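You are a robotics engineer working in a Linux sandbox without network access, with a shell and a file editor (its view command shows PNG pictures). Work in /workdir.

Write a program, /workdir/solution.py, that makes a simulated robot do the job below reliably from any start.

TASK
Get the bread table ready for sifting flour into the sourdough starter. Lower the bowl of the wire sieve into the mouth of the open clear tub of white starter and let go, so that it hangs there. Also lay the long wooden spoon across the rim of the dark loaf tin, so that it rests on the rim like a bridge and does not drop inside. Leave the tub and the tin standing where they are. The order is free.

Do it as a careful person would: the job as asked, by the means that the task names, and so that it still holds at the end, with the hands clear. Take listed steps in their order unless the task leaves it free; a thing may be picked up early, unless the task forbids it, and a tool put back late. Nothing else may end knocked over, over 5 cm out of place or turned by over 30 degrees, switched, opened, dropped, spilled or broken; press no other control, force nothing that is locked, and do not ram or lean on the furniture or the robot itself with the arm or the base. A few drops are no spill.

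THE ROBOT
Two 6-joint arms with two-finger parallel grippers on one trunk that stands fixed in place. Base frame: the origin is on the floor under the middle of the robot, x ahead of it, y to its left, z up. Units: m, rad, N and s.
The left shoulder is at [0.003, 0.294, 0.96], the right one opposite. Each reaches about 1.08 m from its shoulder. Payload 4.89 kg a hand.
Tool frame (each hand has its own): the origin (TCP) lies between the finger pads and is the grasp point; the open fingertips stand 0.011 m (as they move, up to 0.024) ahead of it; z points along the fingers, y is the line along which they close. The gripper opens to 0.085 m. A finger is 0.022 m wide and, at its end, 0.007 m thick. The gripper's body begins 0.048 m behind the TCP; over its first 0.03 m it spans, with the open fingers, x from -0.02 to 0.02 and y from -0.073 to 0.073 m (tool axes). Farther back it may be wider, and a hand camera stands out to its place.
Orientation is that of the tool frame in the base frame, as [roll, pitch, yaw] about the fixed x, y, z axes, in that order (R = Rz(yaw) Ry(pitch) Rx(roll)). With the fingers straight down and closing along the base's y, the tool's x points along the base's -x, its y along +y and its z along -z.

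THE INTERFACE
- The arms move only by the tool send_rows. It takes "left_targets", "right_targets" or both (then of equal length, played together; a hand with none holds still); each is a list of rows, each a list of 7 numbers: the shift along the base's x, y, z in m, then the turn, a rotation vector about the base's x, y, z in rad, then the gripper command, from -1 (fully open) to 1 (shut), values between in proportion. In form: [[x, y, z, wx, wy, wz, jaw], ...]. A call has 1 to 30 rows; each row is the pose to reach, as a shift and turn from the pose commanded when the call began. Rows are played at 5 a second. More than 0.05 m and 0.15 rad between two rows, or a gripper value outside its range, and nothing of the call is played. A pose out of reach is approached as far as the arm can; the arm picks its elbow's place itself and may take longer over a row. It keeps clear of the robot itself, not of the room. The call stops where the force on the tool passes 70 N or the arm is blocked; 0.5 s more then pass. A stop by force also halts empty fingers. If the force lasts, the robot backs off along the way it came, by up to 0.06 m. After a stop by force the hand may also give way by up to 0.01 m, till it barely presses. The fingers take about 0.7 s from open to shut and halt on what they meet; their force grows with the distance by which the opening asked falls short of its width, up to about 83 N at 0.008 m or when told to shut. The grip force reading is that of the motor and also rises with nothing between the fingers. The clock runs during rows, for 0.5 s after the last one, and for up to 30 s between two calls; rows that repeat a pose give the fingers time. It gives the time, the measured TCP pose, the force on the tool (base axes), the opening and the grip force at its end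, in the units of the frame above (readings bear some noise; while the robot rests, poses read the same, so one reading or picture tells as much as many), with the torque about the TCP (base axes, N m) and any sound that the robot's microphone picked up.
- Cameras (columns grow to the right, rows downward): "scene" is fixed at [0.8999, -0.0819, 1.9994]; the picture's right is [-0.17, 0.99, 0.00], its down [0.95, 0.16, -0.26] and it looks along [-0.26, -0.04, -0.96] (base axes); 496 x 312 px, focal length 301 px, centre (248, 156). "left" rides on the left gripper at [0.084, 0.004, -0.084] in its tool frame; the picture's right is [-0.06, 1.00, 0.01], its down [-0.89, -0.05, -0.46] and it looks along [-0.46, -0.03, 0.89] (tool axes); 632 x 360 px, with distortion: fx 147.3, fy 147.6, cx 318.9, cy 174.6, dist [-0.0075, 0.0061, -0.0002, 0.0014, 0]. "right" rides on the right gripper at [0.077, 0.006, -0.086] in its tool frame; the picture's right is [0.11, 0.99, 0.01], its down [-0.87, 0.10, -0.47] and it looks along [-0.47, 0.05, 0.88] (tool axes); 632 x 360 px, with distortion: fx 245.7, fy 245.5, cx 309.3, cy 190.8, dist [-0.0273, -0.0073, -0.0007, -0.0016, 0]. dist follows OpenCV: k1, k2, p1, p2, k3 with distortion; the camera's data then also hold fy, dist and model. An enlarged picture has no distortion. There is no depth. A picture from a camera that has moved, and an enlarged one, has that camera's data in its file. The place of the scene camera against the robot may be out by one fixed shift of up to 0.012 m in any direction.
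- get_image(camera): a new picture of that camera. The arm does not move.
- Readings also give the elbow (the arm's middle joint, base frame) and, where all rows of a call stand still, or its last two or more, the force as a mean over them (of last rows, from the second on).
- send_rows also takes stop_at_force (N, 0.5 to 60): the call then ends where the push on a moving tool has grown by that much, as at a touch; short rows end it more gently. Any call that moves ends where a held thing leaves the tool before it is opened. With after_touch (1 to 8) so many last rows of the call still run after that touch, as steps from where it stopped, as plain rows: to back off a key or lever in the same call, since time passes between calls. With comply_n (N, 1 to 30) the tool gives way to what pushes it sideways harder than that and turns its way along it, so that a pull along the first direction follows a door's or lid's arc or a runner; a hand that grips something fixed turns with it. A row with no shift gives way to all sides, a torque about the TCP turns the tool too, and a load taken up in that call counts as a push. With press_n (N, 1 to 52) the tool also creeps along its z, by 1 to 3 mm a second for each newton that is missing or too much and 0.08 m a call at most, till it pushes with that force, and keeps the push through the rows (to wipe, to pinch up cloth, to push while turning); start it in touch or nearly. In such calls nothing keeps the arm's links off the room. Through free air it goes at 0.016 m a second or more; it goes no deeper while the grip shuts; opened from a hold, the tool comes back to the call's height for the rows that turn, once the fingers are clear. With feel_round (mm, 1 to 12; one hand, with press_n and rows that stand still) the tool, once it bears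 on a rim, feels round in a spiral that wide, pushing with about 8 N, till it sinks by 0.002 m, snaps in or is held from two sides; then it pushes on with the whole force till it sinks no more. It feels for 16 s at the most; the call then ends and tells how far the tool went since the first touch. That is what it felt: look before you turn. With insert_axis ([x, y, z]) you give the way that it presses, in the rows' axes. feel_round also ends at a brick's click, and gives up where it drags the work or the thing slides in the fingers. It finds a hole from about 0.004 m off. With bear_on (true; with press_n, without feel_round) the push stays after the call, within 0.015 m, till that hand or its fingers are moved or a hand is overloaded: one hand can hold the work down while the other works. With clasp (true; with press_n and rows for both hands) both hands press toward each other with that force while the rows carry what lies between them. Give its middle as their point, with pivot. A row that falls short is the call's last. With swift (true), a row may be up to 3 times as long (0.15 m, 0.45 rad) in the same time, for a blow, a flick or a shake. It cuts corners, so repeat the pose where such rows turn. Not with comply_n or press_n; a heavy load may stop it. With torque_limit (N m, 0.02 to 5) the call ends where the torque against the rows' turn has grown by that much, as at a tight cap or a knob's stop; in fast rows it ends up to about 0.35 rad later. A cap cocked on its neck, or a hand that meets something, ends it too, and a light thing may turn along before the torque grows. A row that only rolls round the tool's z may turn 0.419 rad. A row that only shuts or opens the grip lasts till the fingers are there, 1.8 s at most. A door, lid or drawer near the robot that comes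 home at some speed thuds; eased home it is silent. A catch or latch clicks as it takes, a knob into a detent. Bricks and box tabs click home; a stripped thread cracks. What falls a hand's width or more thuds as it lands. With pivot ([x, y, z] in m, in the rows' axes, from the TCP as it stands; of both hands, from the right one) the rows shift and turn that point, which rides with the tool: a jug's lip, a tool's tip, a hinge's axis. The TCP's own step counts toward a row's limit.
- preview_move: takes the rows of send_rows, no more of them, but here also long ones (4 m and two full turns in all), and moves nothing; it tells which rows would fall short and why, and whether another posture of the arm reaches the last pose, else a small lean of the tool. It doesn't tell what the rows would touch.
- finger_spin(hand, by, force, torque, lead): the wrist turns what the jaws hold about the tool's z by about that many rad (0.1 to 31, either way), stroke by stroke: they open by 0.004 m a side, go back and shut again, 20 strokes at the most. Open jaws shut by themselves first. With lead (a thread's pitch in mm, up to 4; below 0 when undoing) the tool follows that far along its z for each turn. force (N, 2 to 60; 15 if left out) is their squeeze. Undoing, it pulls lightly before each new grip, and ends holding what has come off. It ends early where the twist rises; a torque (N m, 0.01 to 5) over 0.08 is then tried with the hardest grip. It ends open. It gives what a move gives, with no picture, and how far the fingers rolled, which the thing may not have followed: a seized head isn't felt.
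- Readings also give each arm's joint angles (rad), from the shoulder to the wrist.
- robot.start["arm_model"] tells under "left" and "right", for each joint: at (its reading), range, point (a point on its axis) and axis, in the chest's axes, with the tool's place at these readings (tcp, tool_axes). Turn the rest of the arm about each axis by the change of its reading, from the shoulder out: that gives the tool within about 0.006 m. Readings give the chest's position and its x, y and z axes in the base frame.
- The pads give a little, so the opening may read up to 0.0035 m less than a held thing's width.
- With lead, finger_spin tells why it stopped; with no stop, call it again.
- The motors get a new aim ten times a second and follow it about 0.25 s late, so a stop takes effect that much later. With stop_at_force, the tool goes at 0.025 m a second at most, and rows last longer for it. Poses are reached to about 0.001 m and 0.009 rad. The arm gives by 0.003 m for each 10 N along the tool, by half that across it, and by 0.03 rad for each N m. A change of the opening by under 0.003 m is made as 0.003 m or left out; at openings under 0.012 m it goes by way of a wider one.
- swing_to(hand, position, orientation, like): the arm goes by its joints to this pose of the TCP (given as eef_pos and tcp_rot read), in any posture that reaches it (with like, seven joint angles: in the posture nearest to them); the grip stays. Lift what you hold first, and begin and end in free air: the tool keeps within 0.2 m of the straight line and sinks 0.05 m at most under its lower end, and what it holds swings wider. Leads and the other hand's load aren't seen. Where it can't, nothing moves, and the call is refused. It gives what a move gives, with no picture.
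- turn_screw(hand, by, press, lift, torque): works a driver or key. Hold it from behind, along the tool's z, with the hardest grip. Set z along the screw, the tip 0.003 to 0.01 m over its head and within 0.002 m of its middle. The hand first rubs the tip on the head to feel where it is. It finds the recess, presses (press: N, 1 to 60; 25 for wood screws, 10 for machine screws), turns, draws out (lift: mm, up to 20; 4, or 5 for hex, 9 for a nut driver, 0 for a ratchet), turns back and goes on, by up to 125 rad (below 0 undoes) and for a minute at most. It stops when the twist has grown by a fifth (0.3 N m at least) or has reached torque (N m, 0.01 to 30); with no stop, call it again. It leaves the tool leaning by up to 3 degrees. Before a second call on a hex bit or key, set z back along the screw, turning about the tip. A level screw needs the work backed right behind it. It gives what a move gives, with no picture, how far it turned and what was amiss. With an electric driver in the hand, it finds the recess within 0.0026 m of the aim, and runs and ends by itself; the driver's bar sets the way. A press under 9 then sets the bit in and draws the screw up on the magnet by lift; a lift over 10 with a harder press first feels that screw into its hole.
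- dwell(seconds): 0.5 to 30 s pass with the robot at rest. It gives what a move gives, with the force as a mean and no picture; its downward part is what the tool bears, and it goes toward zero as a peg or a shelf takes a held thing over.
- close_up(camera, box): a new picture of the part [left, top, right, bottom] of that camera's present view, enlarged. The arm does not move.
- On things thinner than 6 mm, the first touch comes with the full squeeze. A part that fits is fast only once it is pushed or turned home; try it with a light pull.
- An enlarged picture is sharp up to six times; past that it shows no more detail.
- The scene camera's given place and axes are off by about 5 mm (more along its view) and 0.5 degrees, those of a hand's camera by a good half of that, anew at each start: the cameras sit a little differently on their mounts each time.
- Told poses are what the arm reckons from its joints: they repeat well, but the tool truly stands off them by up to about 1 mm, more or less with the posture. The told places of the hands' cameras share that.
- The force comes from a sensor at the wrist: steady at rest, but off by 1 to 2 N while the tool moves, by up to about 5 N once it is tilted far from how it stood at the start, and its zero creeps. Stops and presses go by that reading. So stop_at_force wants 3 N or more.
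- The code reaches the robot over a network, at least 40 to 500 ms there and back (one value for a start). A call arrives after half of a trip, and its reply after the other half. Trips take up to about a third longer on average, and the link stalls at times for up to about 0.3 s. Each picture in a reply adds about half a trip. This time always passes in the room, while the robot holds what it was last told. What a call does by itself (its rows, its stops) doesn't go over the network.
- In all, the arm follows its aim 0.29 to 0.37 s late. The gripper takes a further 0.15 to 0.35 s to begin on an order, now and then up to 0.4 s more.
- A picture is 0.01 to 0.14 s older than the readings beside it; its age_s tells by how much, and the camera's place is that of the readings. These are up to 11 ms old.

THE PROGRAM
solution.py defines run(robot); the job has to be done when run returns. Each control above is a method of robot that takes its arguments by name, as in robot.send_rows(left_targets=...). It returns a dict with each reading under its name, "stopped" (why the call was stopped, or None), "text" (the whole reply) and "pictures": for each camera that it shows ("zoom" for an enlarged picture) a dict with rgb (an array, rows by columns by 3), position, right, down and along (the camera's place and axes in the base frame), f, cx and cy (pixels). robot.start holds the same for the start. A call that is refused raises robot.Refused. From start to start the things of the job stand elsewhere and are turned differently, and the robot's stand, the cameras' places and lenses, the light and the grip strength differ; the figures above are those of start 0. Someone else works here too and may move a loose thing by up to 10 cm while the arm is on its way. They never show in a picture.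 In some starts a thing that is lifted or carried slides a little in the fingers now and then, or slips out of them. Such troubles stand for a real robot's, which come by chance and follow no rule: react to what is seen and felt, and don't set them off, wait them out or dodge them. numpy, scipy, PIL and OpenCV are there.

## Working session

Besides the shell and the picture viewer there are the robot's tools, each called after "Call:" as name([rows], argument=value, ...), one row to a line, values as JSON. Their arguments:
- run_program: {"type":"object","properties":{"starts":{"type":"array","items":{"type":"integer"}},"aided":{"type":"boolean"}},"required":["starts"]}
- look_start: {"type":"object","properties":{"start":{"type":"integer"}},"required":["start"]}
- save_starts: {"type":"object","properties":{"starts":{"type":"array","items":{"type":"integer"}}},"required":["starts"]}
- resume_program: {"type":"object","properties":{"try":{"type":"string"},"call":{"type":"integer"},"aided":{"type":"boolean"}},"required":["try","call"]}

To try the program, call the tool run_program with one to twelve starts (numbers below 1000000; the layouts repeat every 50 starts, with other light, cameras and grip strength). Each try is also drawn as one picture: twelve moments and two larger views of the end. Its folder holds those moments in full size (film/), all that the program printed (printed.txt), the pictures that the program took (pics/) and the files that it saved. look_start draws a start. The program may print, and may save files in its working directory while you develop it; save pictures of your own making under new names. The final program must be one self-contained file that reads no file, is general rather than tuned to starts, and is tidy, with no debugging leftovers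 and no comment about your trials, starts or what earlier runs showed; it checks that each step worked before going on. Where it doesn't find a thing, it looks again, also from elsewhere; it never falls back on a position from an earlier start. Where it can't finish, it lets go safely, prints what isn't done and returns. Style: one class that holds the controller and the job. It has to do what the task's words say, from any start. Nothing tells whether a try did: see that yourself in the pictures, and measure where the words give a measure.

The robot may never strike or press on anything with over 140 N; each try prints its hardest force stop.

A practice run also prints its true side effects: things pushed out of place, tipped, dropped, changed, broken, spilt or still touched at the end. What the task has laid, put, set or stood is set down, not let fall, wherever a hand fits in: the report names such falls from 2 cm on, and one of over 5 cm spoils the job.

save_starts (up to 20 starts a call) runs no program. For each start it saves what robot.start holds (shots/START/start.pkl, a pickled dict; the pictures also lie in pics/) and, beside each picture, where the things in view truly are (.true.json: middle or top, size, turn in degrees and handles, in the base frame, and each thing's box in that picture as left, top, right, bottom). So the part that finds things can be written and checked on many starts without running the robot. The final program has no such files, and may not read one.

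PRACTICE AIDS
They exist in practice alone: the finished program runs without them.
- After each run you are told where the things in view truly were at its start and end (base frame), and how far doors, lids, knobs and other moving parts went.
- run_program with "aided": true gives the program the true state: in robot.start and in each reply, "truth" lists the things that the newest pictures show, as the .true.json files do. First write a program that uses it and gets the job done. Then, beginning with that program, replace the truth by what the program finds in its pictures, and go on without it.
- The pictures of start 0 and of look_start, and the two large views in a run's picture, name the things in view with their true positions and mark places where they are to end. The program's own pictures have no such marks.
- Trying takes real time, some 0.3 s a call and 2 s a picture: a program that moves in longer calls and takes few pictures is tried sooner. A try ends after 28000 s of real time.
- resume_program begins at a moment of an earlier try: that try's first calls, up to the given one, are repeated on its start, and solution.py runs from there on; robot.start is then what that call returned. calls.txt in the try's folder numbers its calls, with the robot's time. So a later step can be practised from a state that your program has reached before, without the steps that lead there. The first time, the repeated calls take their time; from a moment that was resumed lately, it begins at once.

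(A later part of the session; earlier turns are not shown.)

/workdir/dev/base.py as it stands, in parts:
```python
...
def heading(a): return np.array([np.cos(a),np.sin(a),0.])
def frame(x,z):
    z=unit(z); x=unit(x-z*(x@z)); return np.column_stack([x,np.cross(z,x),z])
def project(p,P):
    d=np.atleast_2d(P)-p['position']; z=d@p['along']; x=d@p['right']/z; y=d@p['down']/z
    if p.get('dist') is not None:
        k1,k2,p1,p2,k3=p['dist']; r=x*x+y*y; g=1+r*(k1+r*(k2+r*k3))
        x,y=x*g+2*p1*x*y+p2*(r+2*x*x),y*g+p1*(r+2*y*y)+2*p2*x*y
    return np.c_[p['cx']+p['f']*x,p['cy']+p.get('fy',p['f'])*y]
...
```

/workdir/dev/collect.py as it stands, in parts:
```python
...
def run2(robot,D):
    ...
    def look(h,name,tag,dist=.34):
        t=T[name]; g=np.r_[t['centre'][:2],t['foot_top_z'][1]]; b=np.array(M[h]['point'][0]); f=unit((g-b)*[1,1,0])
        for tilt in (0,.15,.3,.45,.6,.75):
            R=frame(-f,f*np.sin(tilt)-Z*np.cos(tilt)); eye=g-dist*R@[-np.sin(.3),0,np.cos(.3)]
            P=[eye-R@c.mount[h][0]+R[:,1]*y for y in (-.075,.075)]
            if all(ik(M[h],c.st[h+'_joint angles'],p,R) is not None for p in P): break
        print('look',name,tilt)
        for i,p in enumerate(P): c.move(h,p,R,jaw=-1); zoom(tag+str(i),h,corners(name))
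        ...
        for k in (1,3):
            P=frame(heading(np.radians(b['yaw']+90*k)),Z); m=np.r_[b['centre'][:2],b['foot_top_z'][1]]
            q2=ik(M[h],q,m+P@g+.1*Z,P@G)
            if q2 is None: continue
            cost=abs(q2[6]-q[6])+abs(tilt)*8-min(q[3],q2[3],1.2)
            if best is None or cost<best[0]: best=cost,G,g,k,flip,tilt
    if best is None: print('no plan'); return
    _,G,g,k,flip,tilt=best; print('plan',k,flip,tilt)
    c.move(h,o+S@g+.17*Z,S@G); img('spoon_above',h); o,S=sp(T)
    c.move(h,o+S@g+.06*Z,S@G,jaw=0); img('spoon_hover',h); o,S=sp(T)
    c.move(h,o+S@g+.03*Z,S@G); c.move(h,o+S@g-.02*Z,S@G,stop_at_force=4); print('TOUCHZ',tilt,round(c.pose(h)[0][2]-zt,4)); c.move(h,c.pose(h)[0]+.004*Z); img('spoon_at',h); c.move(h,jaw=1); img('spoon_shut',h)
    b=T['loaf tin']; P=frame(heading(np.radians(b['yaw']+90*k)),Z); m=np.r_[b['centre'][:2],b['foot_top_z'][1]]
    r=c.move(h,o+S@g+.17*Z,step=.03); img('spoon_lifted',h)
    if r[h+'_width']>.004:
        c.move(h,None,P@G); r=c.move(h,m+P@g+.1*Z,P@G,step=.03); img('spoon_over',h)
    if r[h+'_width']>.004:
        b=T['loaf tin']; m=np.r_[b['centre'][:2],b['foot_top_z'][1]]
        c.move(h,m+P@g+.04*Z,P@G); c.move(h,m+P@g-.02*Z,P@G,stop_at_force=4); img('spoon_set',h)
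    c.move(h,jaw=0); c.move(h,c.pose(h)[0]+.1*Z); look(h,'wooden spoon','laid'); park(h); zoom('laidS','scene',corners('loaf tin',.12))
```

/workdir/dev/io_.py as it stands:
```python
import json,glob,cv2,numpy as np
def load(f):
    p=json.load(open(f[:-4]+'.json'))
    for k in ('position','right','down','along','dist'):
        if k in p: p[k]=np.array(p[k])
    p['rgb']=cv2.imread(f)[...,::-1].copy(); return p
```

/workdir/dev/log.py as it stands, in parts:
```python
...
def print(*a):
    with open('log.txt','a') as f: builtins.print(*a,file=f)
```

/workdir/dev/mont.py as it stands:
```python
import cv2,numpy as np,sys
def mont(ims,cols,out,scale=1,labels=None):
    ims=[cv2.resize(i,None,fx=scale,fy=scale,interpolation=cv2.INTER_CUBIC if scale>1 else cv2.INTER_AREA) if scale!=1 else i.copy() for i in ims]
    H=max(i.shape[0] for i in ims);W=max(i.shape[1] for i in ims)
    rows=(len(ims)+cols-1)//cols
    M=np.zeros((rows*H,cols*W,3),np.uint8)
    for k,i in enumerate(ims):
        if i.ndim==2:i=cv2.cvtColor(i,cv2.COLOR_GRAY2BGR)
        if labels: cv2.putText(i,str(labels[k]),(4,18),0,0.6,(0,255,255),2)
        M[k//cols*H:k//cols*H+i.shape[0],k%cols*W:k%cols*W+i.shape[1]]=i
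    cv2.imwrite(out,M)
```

Call:
run_program(starts=[27,28,29,30,31,32,33,34,35,36,37,38], aided=true)

```text
start 27: the program ran to its end; ended at 87 s after 77 calls; force stops 0; side effects: none; picture: runs/010_start27/film.png
truly, at the start (base frame, m): sieve middle [0.49, -0.009, 0.827], turned -137.0 degrees; starter tub middle [0.615, -0.312, 0.874], turned -149.0 degrees; wooden spoon middle [0.396, 0.105, 0.792], turned -137.0 degrees; loaf tin middle [0.712, -0.004, 0.817], turned -137.0 degrees
truly, at the end (base frame, m): sieve middle [0.49, -0.009, 0.827], turned -137.0 degrees; starter tub middle [0.615, -0.312, 0.874], turned -149.0 degrees; wooden spoon middle [0.712, -0.004, 0.857], turned -47.0 degrees; loaf tin middle [0.712, -0.004, 0.817], turned -137.0 degrees
truly, parts that move: can opener crank turns from 0 (shut) to 360 (open) degrees: 0 at the start, 0 to 0 on the way, 0 at the end; can opener post slides from 0 (shut) to 185 (open) mm: -0 at the start, -0 to -0 on the way, -0 at the end

start 28: the program ran to its end; ended at 96 s after 78 calls; force stops 0; side effects: none; picture: runs/010_start28/film.png
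truly, at the start (base frame, m): sieve middle [0.563, 0.012, 0.836], turned -131.0 degrees; starter tub middle [0.704, -0.194, 0.883], turned 146.0 degrees; wooden spoon middle [0.456, 0.173, 0.8], turned 23.0 degrees; loaf tin middle [0.785, 0.04, 0.824], turned -131.0 degrees
truly, at the end (base frame, m): sieve middle [0.668, -0.243, 0.952], turned -124.0 degrees; starter tub middle [0.704, -0.194, 0.883], turned 146.0 degrees; wooden spoon middle [0.478, 0.128, 0.8], turned 22.0 degrees; loaf tin middle [0.785, 0.04, 0.824], turned -131.0 degrees
truly, parts that move: can opener crank turns from 0 (shut) to 360 (open) degrees: 0 at the start, 0 to 0 on the way, 0 at the end; can opener post slides from 0 (shut) to 186 (open) mm: -0 at the start, -0 to -0 on the way, -0 at the end

start 29: the program ran to its end; ended at 98 s after 77 calls; force stops 0; side effects: none; picture: runs/010_start29/film.png
truly, at the start (base frame, m): sieve middle [0.451, 0.0, 0.96], turned -136.0 degrees; starter tub middle [0.65, -0.23, 1.014], turned -160.0 degrees; wooden spoon middle [0.384, 0.2, 0.919], turned -134.0 degrees; loaf tin middle [0.81, 0.026, 0.946], turned -135.0 degrees
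truly, at the end (base frame, m): sieve middle [0.451, 0.0, 0.96], turned -136.0 degrees; starter tub middle [0.65, -0.23, 1.014], turned -160.0 degrees; wooden spoon middle [0.81, 0.028, 0.987], turned 135.0 degrees; loaf tin middle [0.81, 0.026, 0.946], turned -135.0 degrees
truly, parts that move: can opener crank turns from 0 (shut) to 360 (open) degrees: 0 at the start, 0 to 0 on the way, 0 at the end

start 30: the program ran to its end; ended at 90 s after 78 calls; force stops 0; side effects: none; picture: runs/010_start30/film.png
truly, at the start (base frame, m): sieve middle [0.453, 0.007, 0.956], turned -128.0 degrees; starter tub middle [0.635, -0.252, 1.009], turned 139.0 degrees; wooden spoon middle [0.417, 0.216, 0.916], turned 55.0 degrees; loaf tin middle [0.804, 0.033, 0.947], turned -120.0 degrees
truly, at the end (base frame, m): sieve middle [0.587, -0.3, 1.087], turned -133.0 degrees; starter tub middle [0.635, -0.252, 1.009], turned 139.0 degrees; wooden spoon middle [0.406, 0.12, 0.916], turned 54.0 degrees; loaf tin middle [0.804, 0.033, 0.947], turned -120.0 degrees
truly, parts that move: can opener crank turns from 0 (shut) to 360 (open) degrees: 0 at the start, 0 to 0 on the way, 0 at the end; can opener post slides from 0 (shut) to 210 (open) mm: -0 at the start, -0 to -0 on the way, -0 at the end

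start 31: the program ran to its end; ended at 94 s after 83 calls; force stops 0; side effects: none; picture: runs/010_start31/film.png
truly, at the start (base frame, m): sieve middle [0.509, 0.022, 0.948], turned -133.0 degrees; starter tub middle [0.627, -0.257, 1.001], turned 49.0 degrees; wooden spoon middle [0.353, 0.16, 0.907], turned 50.0 degrees; loaf tin middle [0.807, 0.032, 0.935], turned 53.0 degrees
truly, at the end (base frame, m): sieve middle [0.586, -0.311, 1.079], turned -129.0 degrees; starter tub middle [0.627, -0.258, 1.001], turned 48.0 degrees; wooden spoon middle [0.716, 0.1, 0.96], turned 143.0 degrees; loaf tin middle [0.807, 0.032, 0.935], turned 53.0 degrees
truly, parts that move: can opener crank turns from 0 (shut) to 360 (open) degrees: 0 at the start, 0 to 0 on the way, 0 at the end; can opener post slides from 0 (shut) to 210 (open) mm: -0 at the start, -0 to -0 on the way, -0 at the end

start 32: the program ran to its end; ended at 128 s after 83 calls; force stops 0; side effects: none; picture: runs/010_start32/film.png
truly, at the start (base frame, m): sieve middle [0.573, 0.062, 0.858], turned -129.0 degrees; starter tub middle [0.688, -0.206, 0.907], turned 139.0 degrees; wooden spoon middle [0.392, 0.106, 0.821], turned 55.0 degrees; loaf tin middle [0.8, 0.098, 0.845], turned -129.0 degrees
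truly, at the end (base frame, m): sieve middle [0.648, -0.255, 0.977], turned -130.0 degrees; starter tub middle [0.688, -0.206, 0.907], turned 139.0 degrees; wooden spoon middle [0.801, 0.1, 0.882], turned 141.0 degrees; loaf tin middle [0.8, 0.098, 0.845], turned -129.0 degrees
truly, parts that move: can opener crank turns from 0 (shut) to 360 (open) degrees: 0 at the start, 0 to 0 on the way, 0 at the end; can opener post slides from 0 (shut) to 191 (open) mm: -0 at the start, -0 to -0 on the way, -0 at the end

start 33: the program ran to its end; ended at 109 s after 83 calls; force stops 0; side effects: none; picture: runs/010_start33/film.png
truly, at the start (base frame, m): sieve middle [0.544, -0.1, 0.84], turned 40.0 degrees; starter tub middle [0.648, -0.342, 0.887], turned 130.0 degrees; wooden spoon middle [0.546, 0.153, 0.805], turned -140.0 degrees; loaf tin middle [0.787, -0.114, 0.831], turned -141.0 degrees
truly, at the end (base frame, m): sieve middle [0.696, -0.306, 0.955], turned 39.0 degrees; starter tub middle [0.648, -0.342, 0.887], turned 130.0 degrees; wooden spoon middle [0.787, -0.113, 0.871], turned 128.0 degrees; loaf tin middle [0.787, -0.114, 0.831], turned -141.0 degrees
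truly, parts that move: can opener crank turns from 0 (shut) to 360 (open) degrees: 0 at the start, 0 to 0 on the way, 0 at the end; can opener post slides from 0 (shut) to 184 (open) mm: -0 at the start, -0 to -0 on the way, -0 at the end

start 34: the program ran to its end; ended at 100 s after 83 calls; force stops 0; side effects: none; picture: runs/010_start34/film.png
truly, at the start (base frame, m): sieve middle [0.588, -0.091, 0.961], turned -137.0 degrees; starter tub middle [0.659, -0.366, 1.015], turned 106.0 degrees; wooden spoon middle [0.48, 0.126, 0.921], turned 51.0 degrees; loaf tin middle [0.842, -0.086, 0.952], turned -137.0 degrees
truly, at the end (base frame, m): sieve middle [0.595, -0.389, 1.093], turned -164.0 degrees; starter tub middle [0.659, -0.366, 1.015], turned 106.0 degrees; wooden spoon middle [0.842, -0.086, 0.999], turned 133.0 degrees; loaf tin middle [0.842, -0.086, 0.952], turned -137.0 degrees
truly, parts that move: can opener crank turns from 0 (shut) to 360 (open) degrees: 0 at the start, 0 to 0 on the way, 0 at the end; can opener post slides from 0 (shut) to 211 (open) mm: -0 at the start, -0 to -0 on the way, -0 at the end

start 35: the program ran to its end; ended at 126 s after 83 calls; force stops 0; side effects: none; picture: runs/010_start35/film.png
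truly, at the start (base frame, m): sieve middle [0.516, 0.049, 0.972], turned -128.0 degrees; starter tub middle [0.667, -0.278, 1.026], turned 141.0 degrees; wooden spoon middle [0.343, 0.11, 0.931], turned -124.0 degrees; loaf tin middle [0.77, 0.013, 0.958], turned -130.0 degrees
truly, at the end (base frame, m): sieve middle [0.629, -0.338, 1.105], turned -126.0 degrees; starter tub middle [0.668, -0.279, 1.026], turned 142.0 degrees; wooden spoon middle [0.771, 0.014, 1.001], turned 140.0 degrees; loaf tin middle [0.77, 0.013, 0.958], turned -130.0 degrees
truly, parts that move: can opener crank turns from 0 (shut) to 360 (open) degrees: 0 at the start, 0 to 0 on the way, 0 at the end; can opener post slides from 0 (shut) to 213 (open) mm: -0 at the start, -0 to -0 on the way, -0 at the end

start 36: the program ran to its end; ended at 111 s after 83 calls; force stops 0; side effects: none; picture: runs/010_start36/film.png
truly, at the start (base frame, m): sieve middle [0.602, 0.02, 0.853], turned -128.0 degrees; starter tub middle [0.704, -0.222, 0.901], turned -50.0 degrees; wooden spoon middle [0.475, 0.166, 0.817], turned -148.0 degrees; loaf tin middle [0.825, 0.06, 0.844], turned -128.0 degrees
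truly, at the end (base frame, m): sieve middle [0.655, -0.261, 0.97], turned -140.0 degrees; starter tub middle [0.704, -0.222, 0.901], turned -50.0 degrees; wooden spoon middle [0.827, 0.061, 0.884], turned 142.0 degrees; loaf tin middle [0.825, 0.06, 0.844], turned -128.0 degrees
truly, parts that move: can opener crank turns from 0 (shut) to 360 (open) degrees: 0 at the start, 0 to 0 on the way, 0 at the end; can opener post slides from 0 (shut) to 188 (open) mm: -0 at the start, -0 to -0 on the way, -0 at the end

start 37: the program ran to its end; ended at 80 s after 78 calls; force stops 0; side effects: none; picture: runs/010_start37/film.png
truly, at the start (base frame, m): sieve middle [0.477, 0.008, 0.966], turned -141.0 degrees; starter tub middle [0.609, -0.318, 1.02], turned -75.0 degrees; wooden spoon middle [0.339, 0.101, 0.924], turned 43.0 degrees; loaf tin middle [0.734, -0.003, 0.952], turned -141.0 degrees; lid middle [0.601, 0.289, 1.009], turned 102.0 degrees
truly, at the end (base frame, m): sieve middle [0.54, -0.333, 1.098], turned -166.0 degrees; starter tub middle [0.609, -0.318, 1.02], turned -75.0 degrees; wooden spoon middle [0.416, 0.112, 0.924], turned 44.0 degrees; loaf tin middle [0.734, -0.003, 0.952], turned -141.0 degrees
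truly, parts that move: can opener crank turns from 0 (shut) to 360 (open) degrees: 0 at the start, 0 to 0 on the way, 0 at the end; can opener post slides from 0 (shut) to 213 (open) mm: -0 at the start, -0 to -0 on the way, -0 at the end

start 38: the program ran to its end; ended at 101 s after 84 calls; force stops 0; side effects: none; picture: runs/010_start38/film.png
truly, at the start (base frame, m): sieve middle [0.526, 0.164, 0.845], turned 52.0 degrees; starter tub middle [0.58, -0.129, 0.891], turned 141.0 degrees; wooden spoon middle [0.408, 0.205, 0.809], turned -132.0 degrees; loaf tin middle [0.742, 0.095, 0.835], turned -112.0 degrees
truly, at the end (base frame, m): sieve middle [0.624, -0.106, 0.96], turned 55.0 degrees; starter tub middle [0.59, -0.158, 0.891], turned 137.0 degrees; wooden spoon middle [0.743, 0.095, 0.875], turned 158.0 degrees; loaf tin middle [0.742, 0.095, 0.835], turned -112.0 degrees
truly, parts that move: can opener crank turns from 0 (shut) to 360 (open) degrees: 0 at the start, 0 to 0 on the way, 0 at the end; can opener post slides from 0 (shut) to 184 (open) mm: -0 at the start, -0 to -0 on the way, -0 at the end
```

```bash
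cd /workdir; cat >> dev/io_.py <<'E'
import pickle,os
def dataset(run):
    D=pickle.load(open(run+'/data.pkl','rb')); F=[f for f in sorted(glob.glob(run+'/pics/*.png')) if '/000_' not in f]
    assert len(D)==len(F),run
    for d,f in zip(D,F): d['file']=f
    return D
def runs(): return {int(r.split('start')[1]):r for r in sorted(glob.glob('runs/*')) if os.path.exists(r+'/data.pkl')}
E
python3 - <<'E'
import sys,re; sys.path.insert(0,'dev')
from io_ import *
R=runs()
def short(l): return re.sub(r'the force on the tool changed.*got','TOUCH',re.sub(r' T \[[^]]*\]','',l)).strip()[:210]
for s in (15,24,27,29):
    L=open(R[s]+'/log.txt').readlines(); i=[k for k,l in enumerate(L) if l.startswith('plan')][0]
    print(s); [print('  ',short(l)) for l in (L[i],L[i+1],L[i+4],L[i+5])]
for s in (15,24,31,25,28,30,37):
    print(s,[(d['tag'][6:],d['truth']['wooden spoon']['centre'],d['truth']['wooden spoon']['tilt'],d['width']['left']) for d in dataset(R[s]) if d['tag'] in ('spoon_above','spoon_hover','spoon_at','spoon_lifted','spoon_over')])
    L=open(R[s]+'/log.txt').readlines(); i=[k for k,l in enumerate(L) if l.startswith('TOUCHZ')][0]
    if s in (15,24,31): [print('  ',short(l)) for l in L[i+4:i+6]]
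print([(d['tag'],d['truth']['starter tub']['centre'][:2]) for d in dataset(R[38])[14:24]])
E
```

```text
15
   plan 3 -1 0
   move right [ 0.442 -0.097  1.22 ] err [-0.      0.0107  0.0048] 0.3135 None F [0.1, -0.1, -0.2] w 0.0851 0.0 t 24.4
   move right [ 0.442 -0.097  1.   ] err [-0.0023  0.0145  0.1983] 0.2953 None F [0.3, -0.3, -0.3] w 0.0512 0.0 t 28.7
   move right [ 0.439 -0.082  1.198] err [-0.001   0.0005 -0.0001] 0.0 None F [0.4, -0.2, -0.8] w 0.0 49.4 t 30.8
24
   plan 0 -1 0
   move right [ 0.428 -0.121  1.09 ] err [-0.0007  0.0114  0.0048] 0.3416 None F [0.7, -0.5, 0.2] w 0.0851 0.0 t 24.0
   move right [ 0.428 -0.121  0.87 ] err [-0.0025  0.0148  0.2023] 0.3335 None F [0.8, -0.4, 0.1] w 0.0513 0.0 t 29.0
   move right [ 0.426 -0.106  1.072] err [ 0.     -0.0001  0.    ] 0.0068 None F [0.6, -0.6, -0.3] w 0.0 65.0 t 31.1
27
   plan 0 -1 0
   move right [ 0.437 -0.059  1.069] err [-0.0015  0.0089  0.0047] 0.306 None F [0.2, 0.8, -0.1] w 0.0852 0.0 t 17.8
   move right [ 0.437 -0.059  0.849] err [-0.0043  0.0128  0.1973] 0.3005 None F [0.3, 0.1, 0.4] w 0.0512 0.0 t 21.5
   move right [ 0.432 -0.046  1.046] err [ 0.0001 -0.0002  0.    ] 0.002 None F [0.1, 0.4, 0.4] w 0.0 54.3 t 23.5
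29
   plan 0 -1 0.3
   move right [ 0.391 -0.058  1.205] err [-0.0015  0.0096  0.0043] 0.2806 None F [0.6, -0.6, 0.0] w 0.0852 0.1 t 23.6
   move right [ 0.391 -0.058  0.985] err [-0.0036  0.0131  0.1972] 0.2637 None F [0.0, -0.6, 0.4] w 0.0513 0.1 t 28.1
   move right [ 0.388 -0.045  1.182] err [0. 0. 0.] 0.0026 None F [0.0, -0.7, 0.5] w 0.0 73.9 t 30.3
15 [('above', [0.476, 0.153, 0.933], 0, 0.0851), ('hover', [0.476, 0.153, 0.933], 0, 0.0419), ('at', [0.54, 0.202, 0.933], 13, 0.0419), ('lifted', [0.548, 0.189, 1.102], 7, 0.0115), ('over', [0.814, -0.117, 1.101], 7, 0.0115)]
   move left [0.494 0.162 1.122] err [-0.0002 -0.0005 -0.0001] 0.0027 None F [-0.1, 0.3, -0.7] w 0.0115 61.6 t 76.7
   move left [ 0.777 -0.07   1.122] err [ 0.0001 -0.0005  0.0007] 0.0052 None F [0.2, 0.2, -2.3] w 0.0115 61.2 t 80.1
24 [('above', [0.437, 0.083, 0.811], 0, 0.0851), ('hover', [0.437, 0.083, 0.811], 0, 0.0433), ('at', [0.387, 0.017, 0.811], 0, 0.0433), ('lifted', [0.376, 0.029, 0.983], 5, 0.0106), ('over', [0.661, -0.023, 0.975], 5, 0.0106)]
   move left [0.422 0.07  1.002] err [ 0.0002  0.0001 -0.0003] 0.007 None F [-0.2, -0.1, -0.3] w 0.0106 90.7 t 82.8
   move left [ 0.699 -0.07   0.994] err [-0.0007 -0.     -0.0005] 0.0069 None F [0.3, 0.0, 0.1] w 0.0106 90.9 t 86.0
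31 [('above', [0.353, 0.16, 0.907], 0, 0.0852), ('hover', [0.353, 0.16, 0.907], 0, 0.042), ('at', [0.405, 0.209, 0.907], 0, 0.042), ('lifted', [0.399, 0.215, 1.076], 7, 0.012), ('over', [0.75, 0.075, 1.078], 7, 0.012)]
   move left [0.366 0.176 1.096] err [ 0.0001 -0.0003 -0.0003] 0.004 None F [-0.1, -0.4, -0.7] w 0.012 69.2 t 76.2
   move left [0.791 0.044 1.098] err [-0.0001  0.0001  0.0004] 0.0049 None F [-0.3, -0.7, 0.1] w 0.012 69.1 t 79.9
25 [('above', [0.488, 0.134, 0.895], 0, 0.085), ('hover', [0.488, 0.134, 0.895], 0, 0.0433), ('at', [0.509, 0.043, 0.895], 0, 0.0433), ('lifted', [0.509, 0.043, 0.895], 0, 0.0)]
28 [('above', [0.456, 0.173, 0.8], 0, 0.0853), ('hover', [0.456, 0.173, 0.8], 0, 0.0424), ('at', [0.478, 0.128, 0.8], 0, 0.0424), ('lifted', [0.478, 0.128, 0.8], 0, 0.0)]
30 [('above', [0.417, 0.216, 0.916], 0, 0.0853), ('hover', [0.414, 0.183, 0.916], 0, 0.0424), ('at', [0.406, 0.12, 0.916], 13, 0.0424), ('lifted', [0.406, 0.12, 0.916], 13, 0.0)]
37 [('above', [0.339, 0.101, 0.924], 0, 0.0853), ('hover', [0.339, 0.101, 0.924], 0, 0.0425), ('at', [0.416, 0.112, 0.924], 0, 0.0425), ('lifted', [0.416, 0.112, 0.924], 0, 0.0)]
[('sieve1', [0.58, -0.129]), ('sieve_above', [0.58, -0.129]), ('sieve_hover', [0.58, -0.129]), ('sieve_at', [0.58, -0.129]), ('sieve_shut', [0.58, -0.129]), ('sieve_lifted', [0.58, -0.129]), ('sieve_over', [0.59, -0.158]), ('sieve_overS', [0.59, -0.158]), ('sieve_set', [0.59, -0.158]), ('mid', [0.59, -0.158])]
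```

```bash
cd /workdir; python3 - <<'E'
import sys,re; sys.path.insert(0,'dev')
from io_ import *
from mont import *
R=runs()
def short(l): return re.sub(r'the force on the tool changed.*got','TOUCH',l).strip()[:210]
L=open(R[38]+'/log.txt').readlines(); i=[k for k,l in enumerate(L) if l.startswith('plan')][0]
[print('  ',short(l)) for l in [L[i]]+L[i+5:i+12]]
for s in R:
    D={d['tag']:d for d in dataset(R[s])}
    if 'sieve_set' not in D: continue
    L=open(R[s]+'/log.txt').read()
    def rel(t):
        p,Q=D[t]['pose']['right']; return Q.T@(np.array(D[t]['truth']['sieve']['centre'])-p)
    e=D['hungS']['truth']; b=e['starter tub']; a=np.radians(e['sieve']['yaw']); k=b['size'][1]/.188
    d=np.array(e['sieve']['centre'])-[*b['centre'][:2],b['foot_top_z'][1]]
    print(s,re.search(r'OFF (.*)',L)[1],re.search(r'SETZ (.*)',L)[1],[((rel(t)-rel('sieve_shut'))*1000).round().astype(int).tolist() for t in ('sieve_at','sieve_lifted','sieve_over','sieve_set')],'end',e['sieve']['tilt'],(np.array([d[0]*np.cos(a)+d[1]*np.sin(a),-d[0]*np.sin(a)+d[1]*np.cos(a),d[2]])/k).round(3))
ims=[]
for s in (20,16,24,29,35,31):
    D={d['tag']:d for d in dataset(R[s])}
    ims+=[cv2.imread(D[t]['file']) for t in ('tubS','tub0','tub1')]
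mont(ims,3,'dev/m1.png',scale=.7)
E
```

```text
   plan 3 -1 0
   move right [0.612 0.257 0.857] err [0.0001 0.     0.0003] 0.0 None F [0.5, 0.1, 0.0] T [-0.01, 0.09, -0.02] w 0.0236 47.9 t 25.4
   move right [0.612 0.257 1.111] err [-0.001  -0.0009 -0.1701] 0.0112 None F [0.8, -0.4, -0.8] T [0.11, 0.07, -0.03] w 0.0236 48.0 t 27.2
   move right [ 0.662 -0.027  1.113] err [-0.0002 -0.0008  0.0001] 0.0118 None F [0.6, 0.5, -1.3] T [-0.01, 0.06, -0.02] w 0.0245 46.8 t 30.6
   OFF [0.0008 0.0056 0.    ]
   move right [ 0.669 -0.052  1.093] err [-0.0004 -0.0001  0.0002] 0.0051 None F [-0.1, 0.0, -0.6] T [0.03, -0.04, -0.03] w 0.0248 45.8 t 32.0
   move right [ 0.669 -0.052  0.963] err [-0.0003 -0.0004  0.0168] 0.0161 stopped in row 4 (right hand): TOUCH F [-0.1, 0.2, -0.1] T [0.01, -0.05, -0.01] w 0.004 44.1 t 37.6
   SETZ -0.0032
13 [ 0.0028 -0.0054  0.    ] 0.0149 [[0, 0, 0], [0, 1, 0], [0, 1, 0], [1, 1, 0]] end 6 [ 0.069 -0.003 -0.025]
14 [-0.0098 -0.0063  0.    ] 0.0245 [[0, 0, 0], [0, 0, 0], [0, 0, -1], [0, 0, 0]] end 7 [ 0.067 -0.001 -0.024]
16 [-0.002   0.0128  0.    ] -0.0123 [[0, -2, 0], [0, 0, 0], [1, -1, 0], [1, -1, -1]] end 7 [ 0.07   0.001 -0.024]
17 [0.0126 0.0014 0.    ] 0.0429 [[0, -1, 0], [0, 0, 0], [-1, 0, 0], [-1, 0, 1]] end 7 [ 0.069  0.003 -0.025]
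18 [ 0.0016 -0.0129  0.    ] 0.0218 [[0, 0, 0], [0, 0, 1], [0, 0, 1], [0, 1, 0]] end 7 [ 0.068 -0.002 -0.024]
19 [ 0.0105 -0.0078  0.    ] 0.0319 [[0, 0, 0], [0, 0, 0], [-1, -1, 0], [0, 0, 0]] end 6 [ 0.069 -0.002 -0.024]
20 [0.0012 0.0051 0.    ] 0.0065 [[0, 0, 0], [-1, 0, -1], [0, 0, 1], [0, 0, -1]] end 7 [ 0.07   0.004 -0.024]
21 [-0.0075 -0.0053  0.    ] 0.0242 [[0, 0, 0], [0, 0, 0], [0, 0, 0], [0, 0, 0]] end 7 [ 0.066 -0.002 -0.024]
22 [-0.0054 -0.002   0.    ] 0.0146 [[0, 0, 0], [0, 0, -1], [0, 0, 0], [0, 0, -1]] end 7 [ 0.068 -0.001 -0.024]
23 [0.001  0.0042 0.    ] 0.0067 [[0, 0, 0], [0, 0, 0], [0, -1, 1], [0, 0, 0]] end 7 [ 0.069  0.005 -0.024]
25 [ 0.0055 -0.0053  0.    ] 0.0201 [[0, 0, 0], [0, 0, -1], [0, 0, -1], [0, 0, 0]] end 7 [ 0.07  -0.002 -0.024]
26 [0.0006 0.0088 0.    ] 0.0204 [[0, 0, 0], [0, 0, 0], [0, 1, 0], [1, 0, 0]] end 7 [ 0.069  0.004 -0.024]
28 [-0.0015 -0.0049  0.    ] 0.0066 [[0, 0, 0], [0, 0, 1], [0, -1, 1], [0, 0, 0]] end 7 [ 0.067 -0.003 -0.023]
30 [-0.005  -0.0076  0.    ] 0.0141 [[0, 0, 0], [0, 1, 1], [-1, 0, 1], [0, 0, 0]] end 7 [ 0.067 -0.002 -0.024]
31 [0.0113 0.0086 0.    ] 0.0368 [[0, 0, 0], [0, 0, 0], [1, 0, -1], [0, 0, -1]] end 7 [ 0.066  0.001 -0.024]
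32 [-0.0129  0.0005  0.    ] 0.0348 [[0, -1, 0], [0, -1, 0], [0, 0, 0], [0, 0, -2]] end 7 [ 0.068  0.001 -0.024]
33 [-0.0123 -0.0051  0.    ] 0.0356 [[0, 0, -1], [0, 0, 0], [-1, 0, 1], [0, 0, 0]] end 7 [ 0.067 -0.002 -0.024]
34 [-0.0024  0.0037  0.    ] 0.0069 [[0, 0, 0], [0, 0, 0], [0, 0, 0], [1, 0, -1]] end 7 [ 0.066  0.004 -0.024]
35 [0.0016 0.0128 0.    ] 0.026 [[0, 0, 0], [0, 0, -1], [0, -1, 0], [0, -1, 0]] end 7 [ 0.068  0.003 -0.024]
36 [-0.0126 -0.0038  0.    ] 0.038 [[0, 0, 0], [0, 0, -1], [1, 1, -1], [0, 0, -1]] end 7 [ 0.069 -0.002 -0.024]
37 [ 0.0097 -0.0082  0.    ] 0.034 [[0, 0, 0], [0, 0, 1], [-1, 0, 1], [0, -1, 1]] end 6 [ 0.068 -0.002 -0.024]
38 [0.0008 0.0056 0.    ] -0.0032 [[0, 0, 0], [0, 0, 0], [-4, 9, 4], [-2, 25, -33]] end 7 [ 0.069  0.002 -0.024]
```

View /workdir/dev/m1.png

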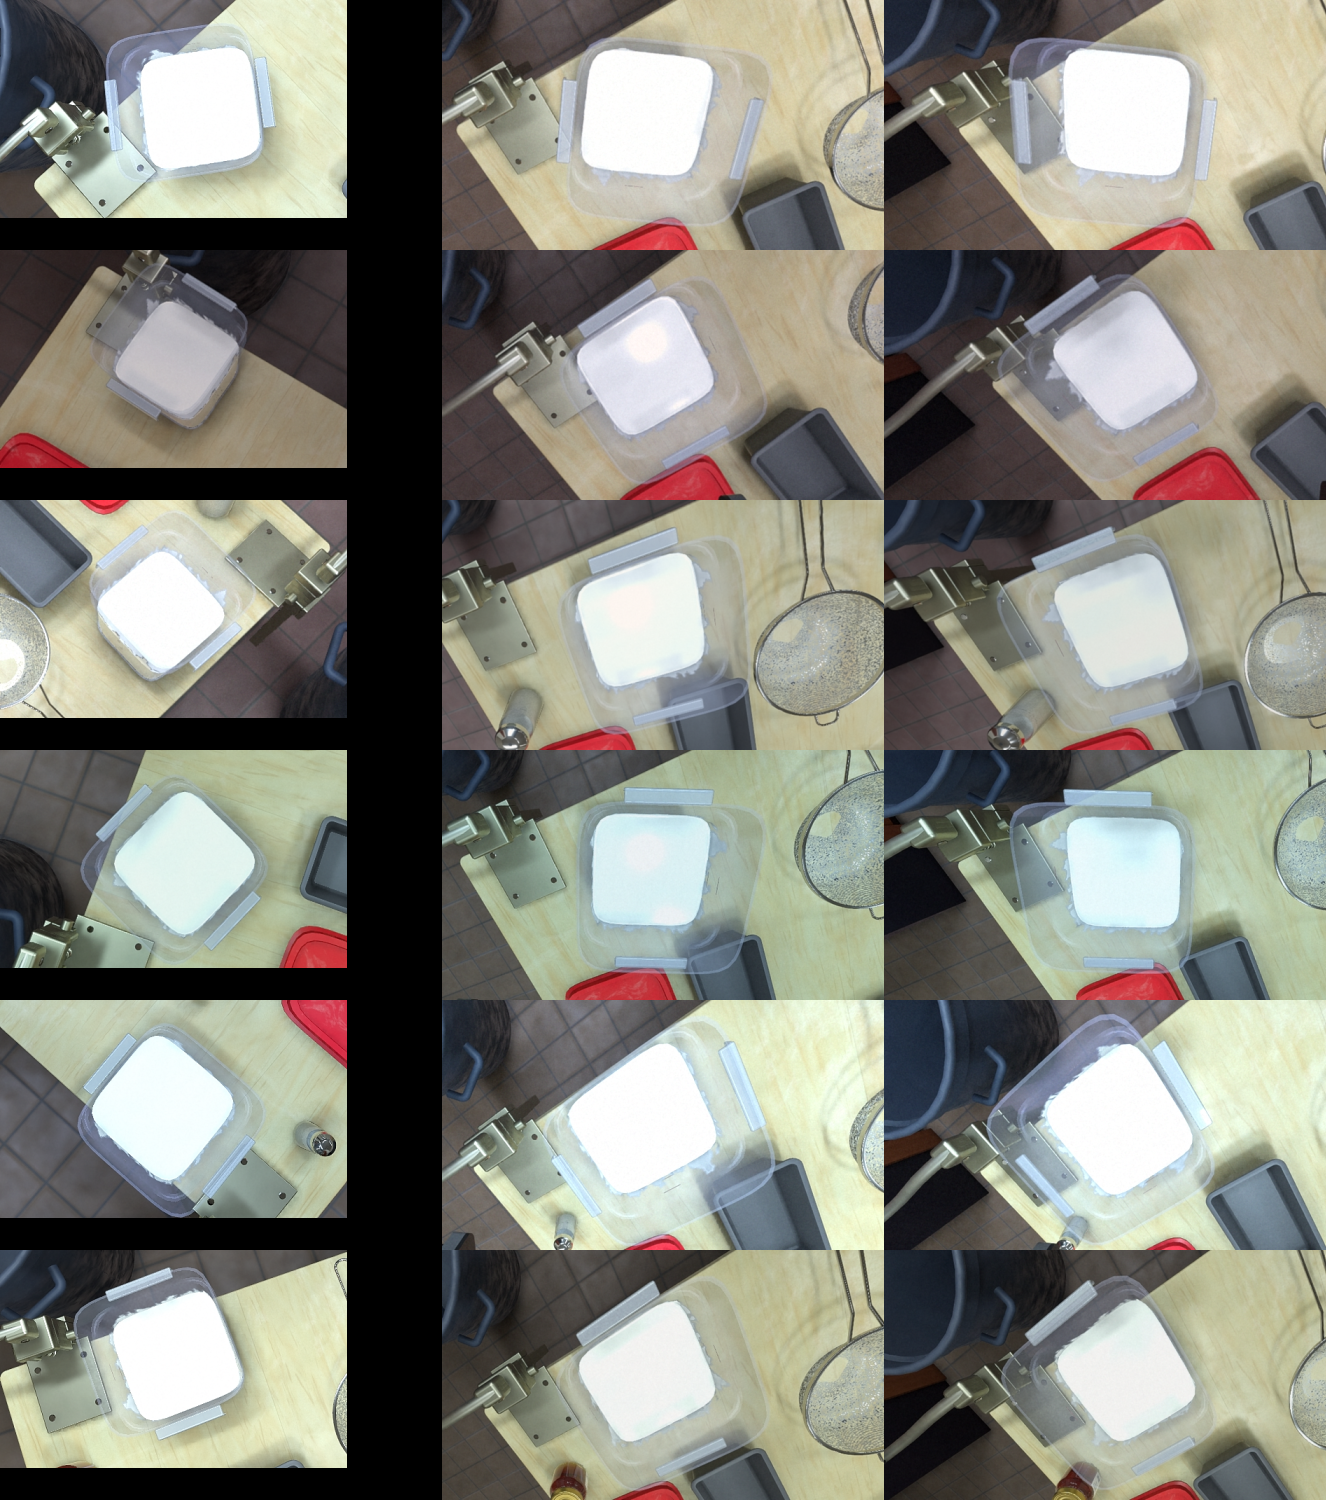

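```bash
cd /workdir; cat > dev/rect.py <<'E'
import sys,re; sys.path.insert(0,'dev')
from io_ import *; from base import *; from mont import *
R=runs()
import pickle
ds=np.array([pickle.load(open(f'shots/{i}/start.pkl','rb'))['pictures'][h].get('dist',np.zeros(5)) for i in range(40) for h in ('left','right')]); print(ds.min(0),ds.max(0),{pickle.load(open(f'shots/{i}/start.pkl','rb'))['pictures'][h].get('model') for i in range(40) for h in ('left','right')})
def rect(p,o,S,k,xr,yr,res=.0005):
    X,Y=np.meshgrid(np.arange(*xr,res),np.arange(*yr,res)); P=o+k*np.c_[X.ravel(),Y.ravel(),0*X.ravel()]@S.T
    uv=project(p,P).astype(np.float32).reshape(*X.shape,2)-.5
    im=cv2.remap(p['rgb'][...,::-1].copy(),uv[...,0],uv[...,1],cv2.INTER_CUBIC)
    for x in np.arange(-.3,.3,.01):
        for y in np.arange(-.3,.3,.01):
            big=round(x*100)%5==0 and round(y*100)%5==0
            cv2.circle(im,(round((x-xr[0])/res),round((y-yr[0])/res)),2 if big else 0,(0,0,255) if abs(x)+abs(y)>1e-4 else (255,0,0),-1)
    return im
ims=[]
D={d['tag']:d for d in dataset(R[24])}
def get(tag,name):
    d=D[tag]; t=d['truth'][name]; return load(d['file']),t,frame(heading(np.radians(t['yaw'])),Z)
p,t,S=get('sieve0','sieve'); k=t['size'][1]/.175
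ims.append(rect(p,np.r_[t['centre'][:2],t['foot_top_z'][0]+.085*k]-.065*k*S[:,0],S@Rot.from_euler('y',.1).as_matrix(),k,(-.125,.255),(-.1,.1)))
p,t,S=get('spoon0','wooden spoon'); k=t['size'][0]/.296
ims.append(rect(p,np.r_[t['centre'][:2],t['foot_top_z'][0]+.008*k],S,k,(-.19,.19),(-.1,.1)))
p,t,S=get('tin0','loaf tin'); k=t['size'][0]/.248
ims.append(rect(p,np.r_[t['centre'][:2],t['foot_top_z'][1]-.002],S,k,(-.19,.19),(-.12,.12)))
p,t,S=get('tub0','starter tub'); k=t['size'][1]/.188
for z in (0,-.025,-.11): ims.append(rect(p,np.r_[t['centre'][:2],t['foot_top_z'][1]+z*k],S,k,(-.19,.19),(-.12,.12)))
mont(ims,2,'dev/m1.png')
E
python3 dev/rect.py
```

```text
[-0.0634 -0.0212 -0.0024 -0.0027  0.    ] [0.0148 0.0307 0.0033 0.0021 0.    ] {'radial'}
```

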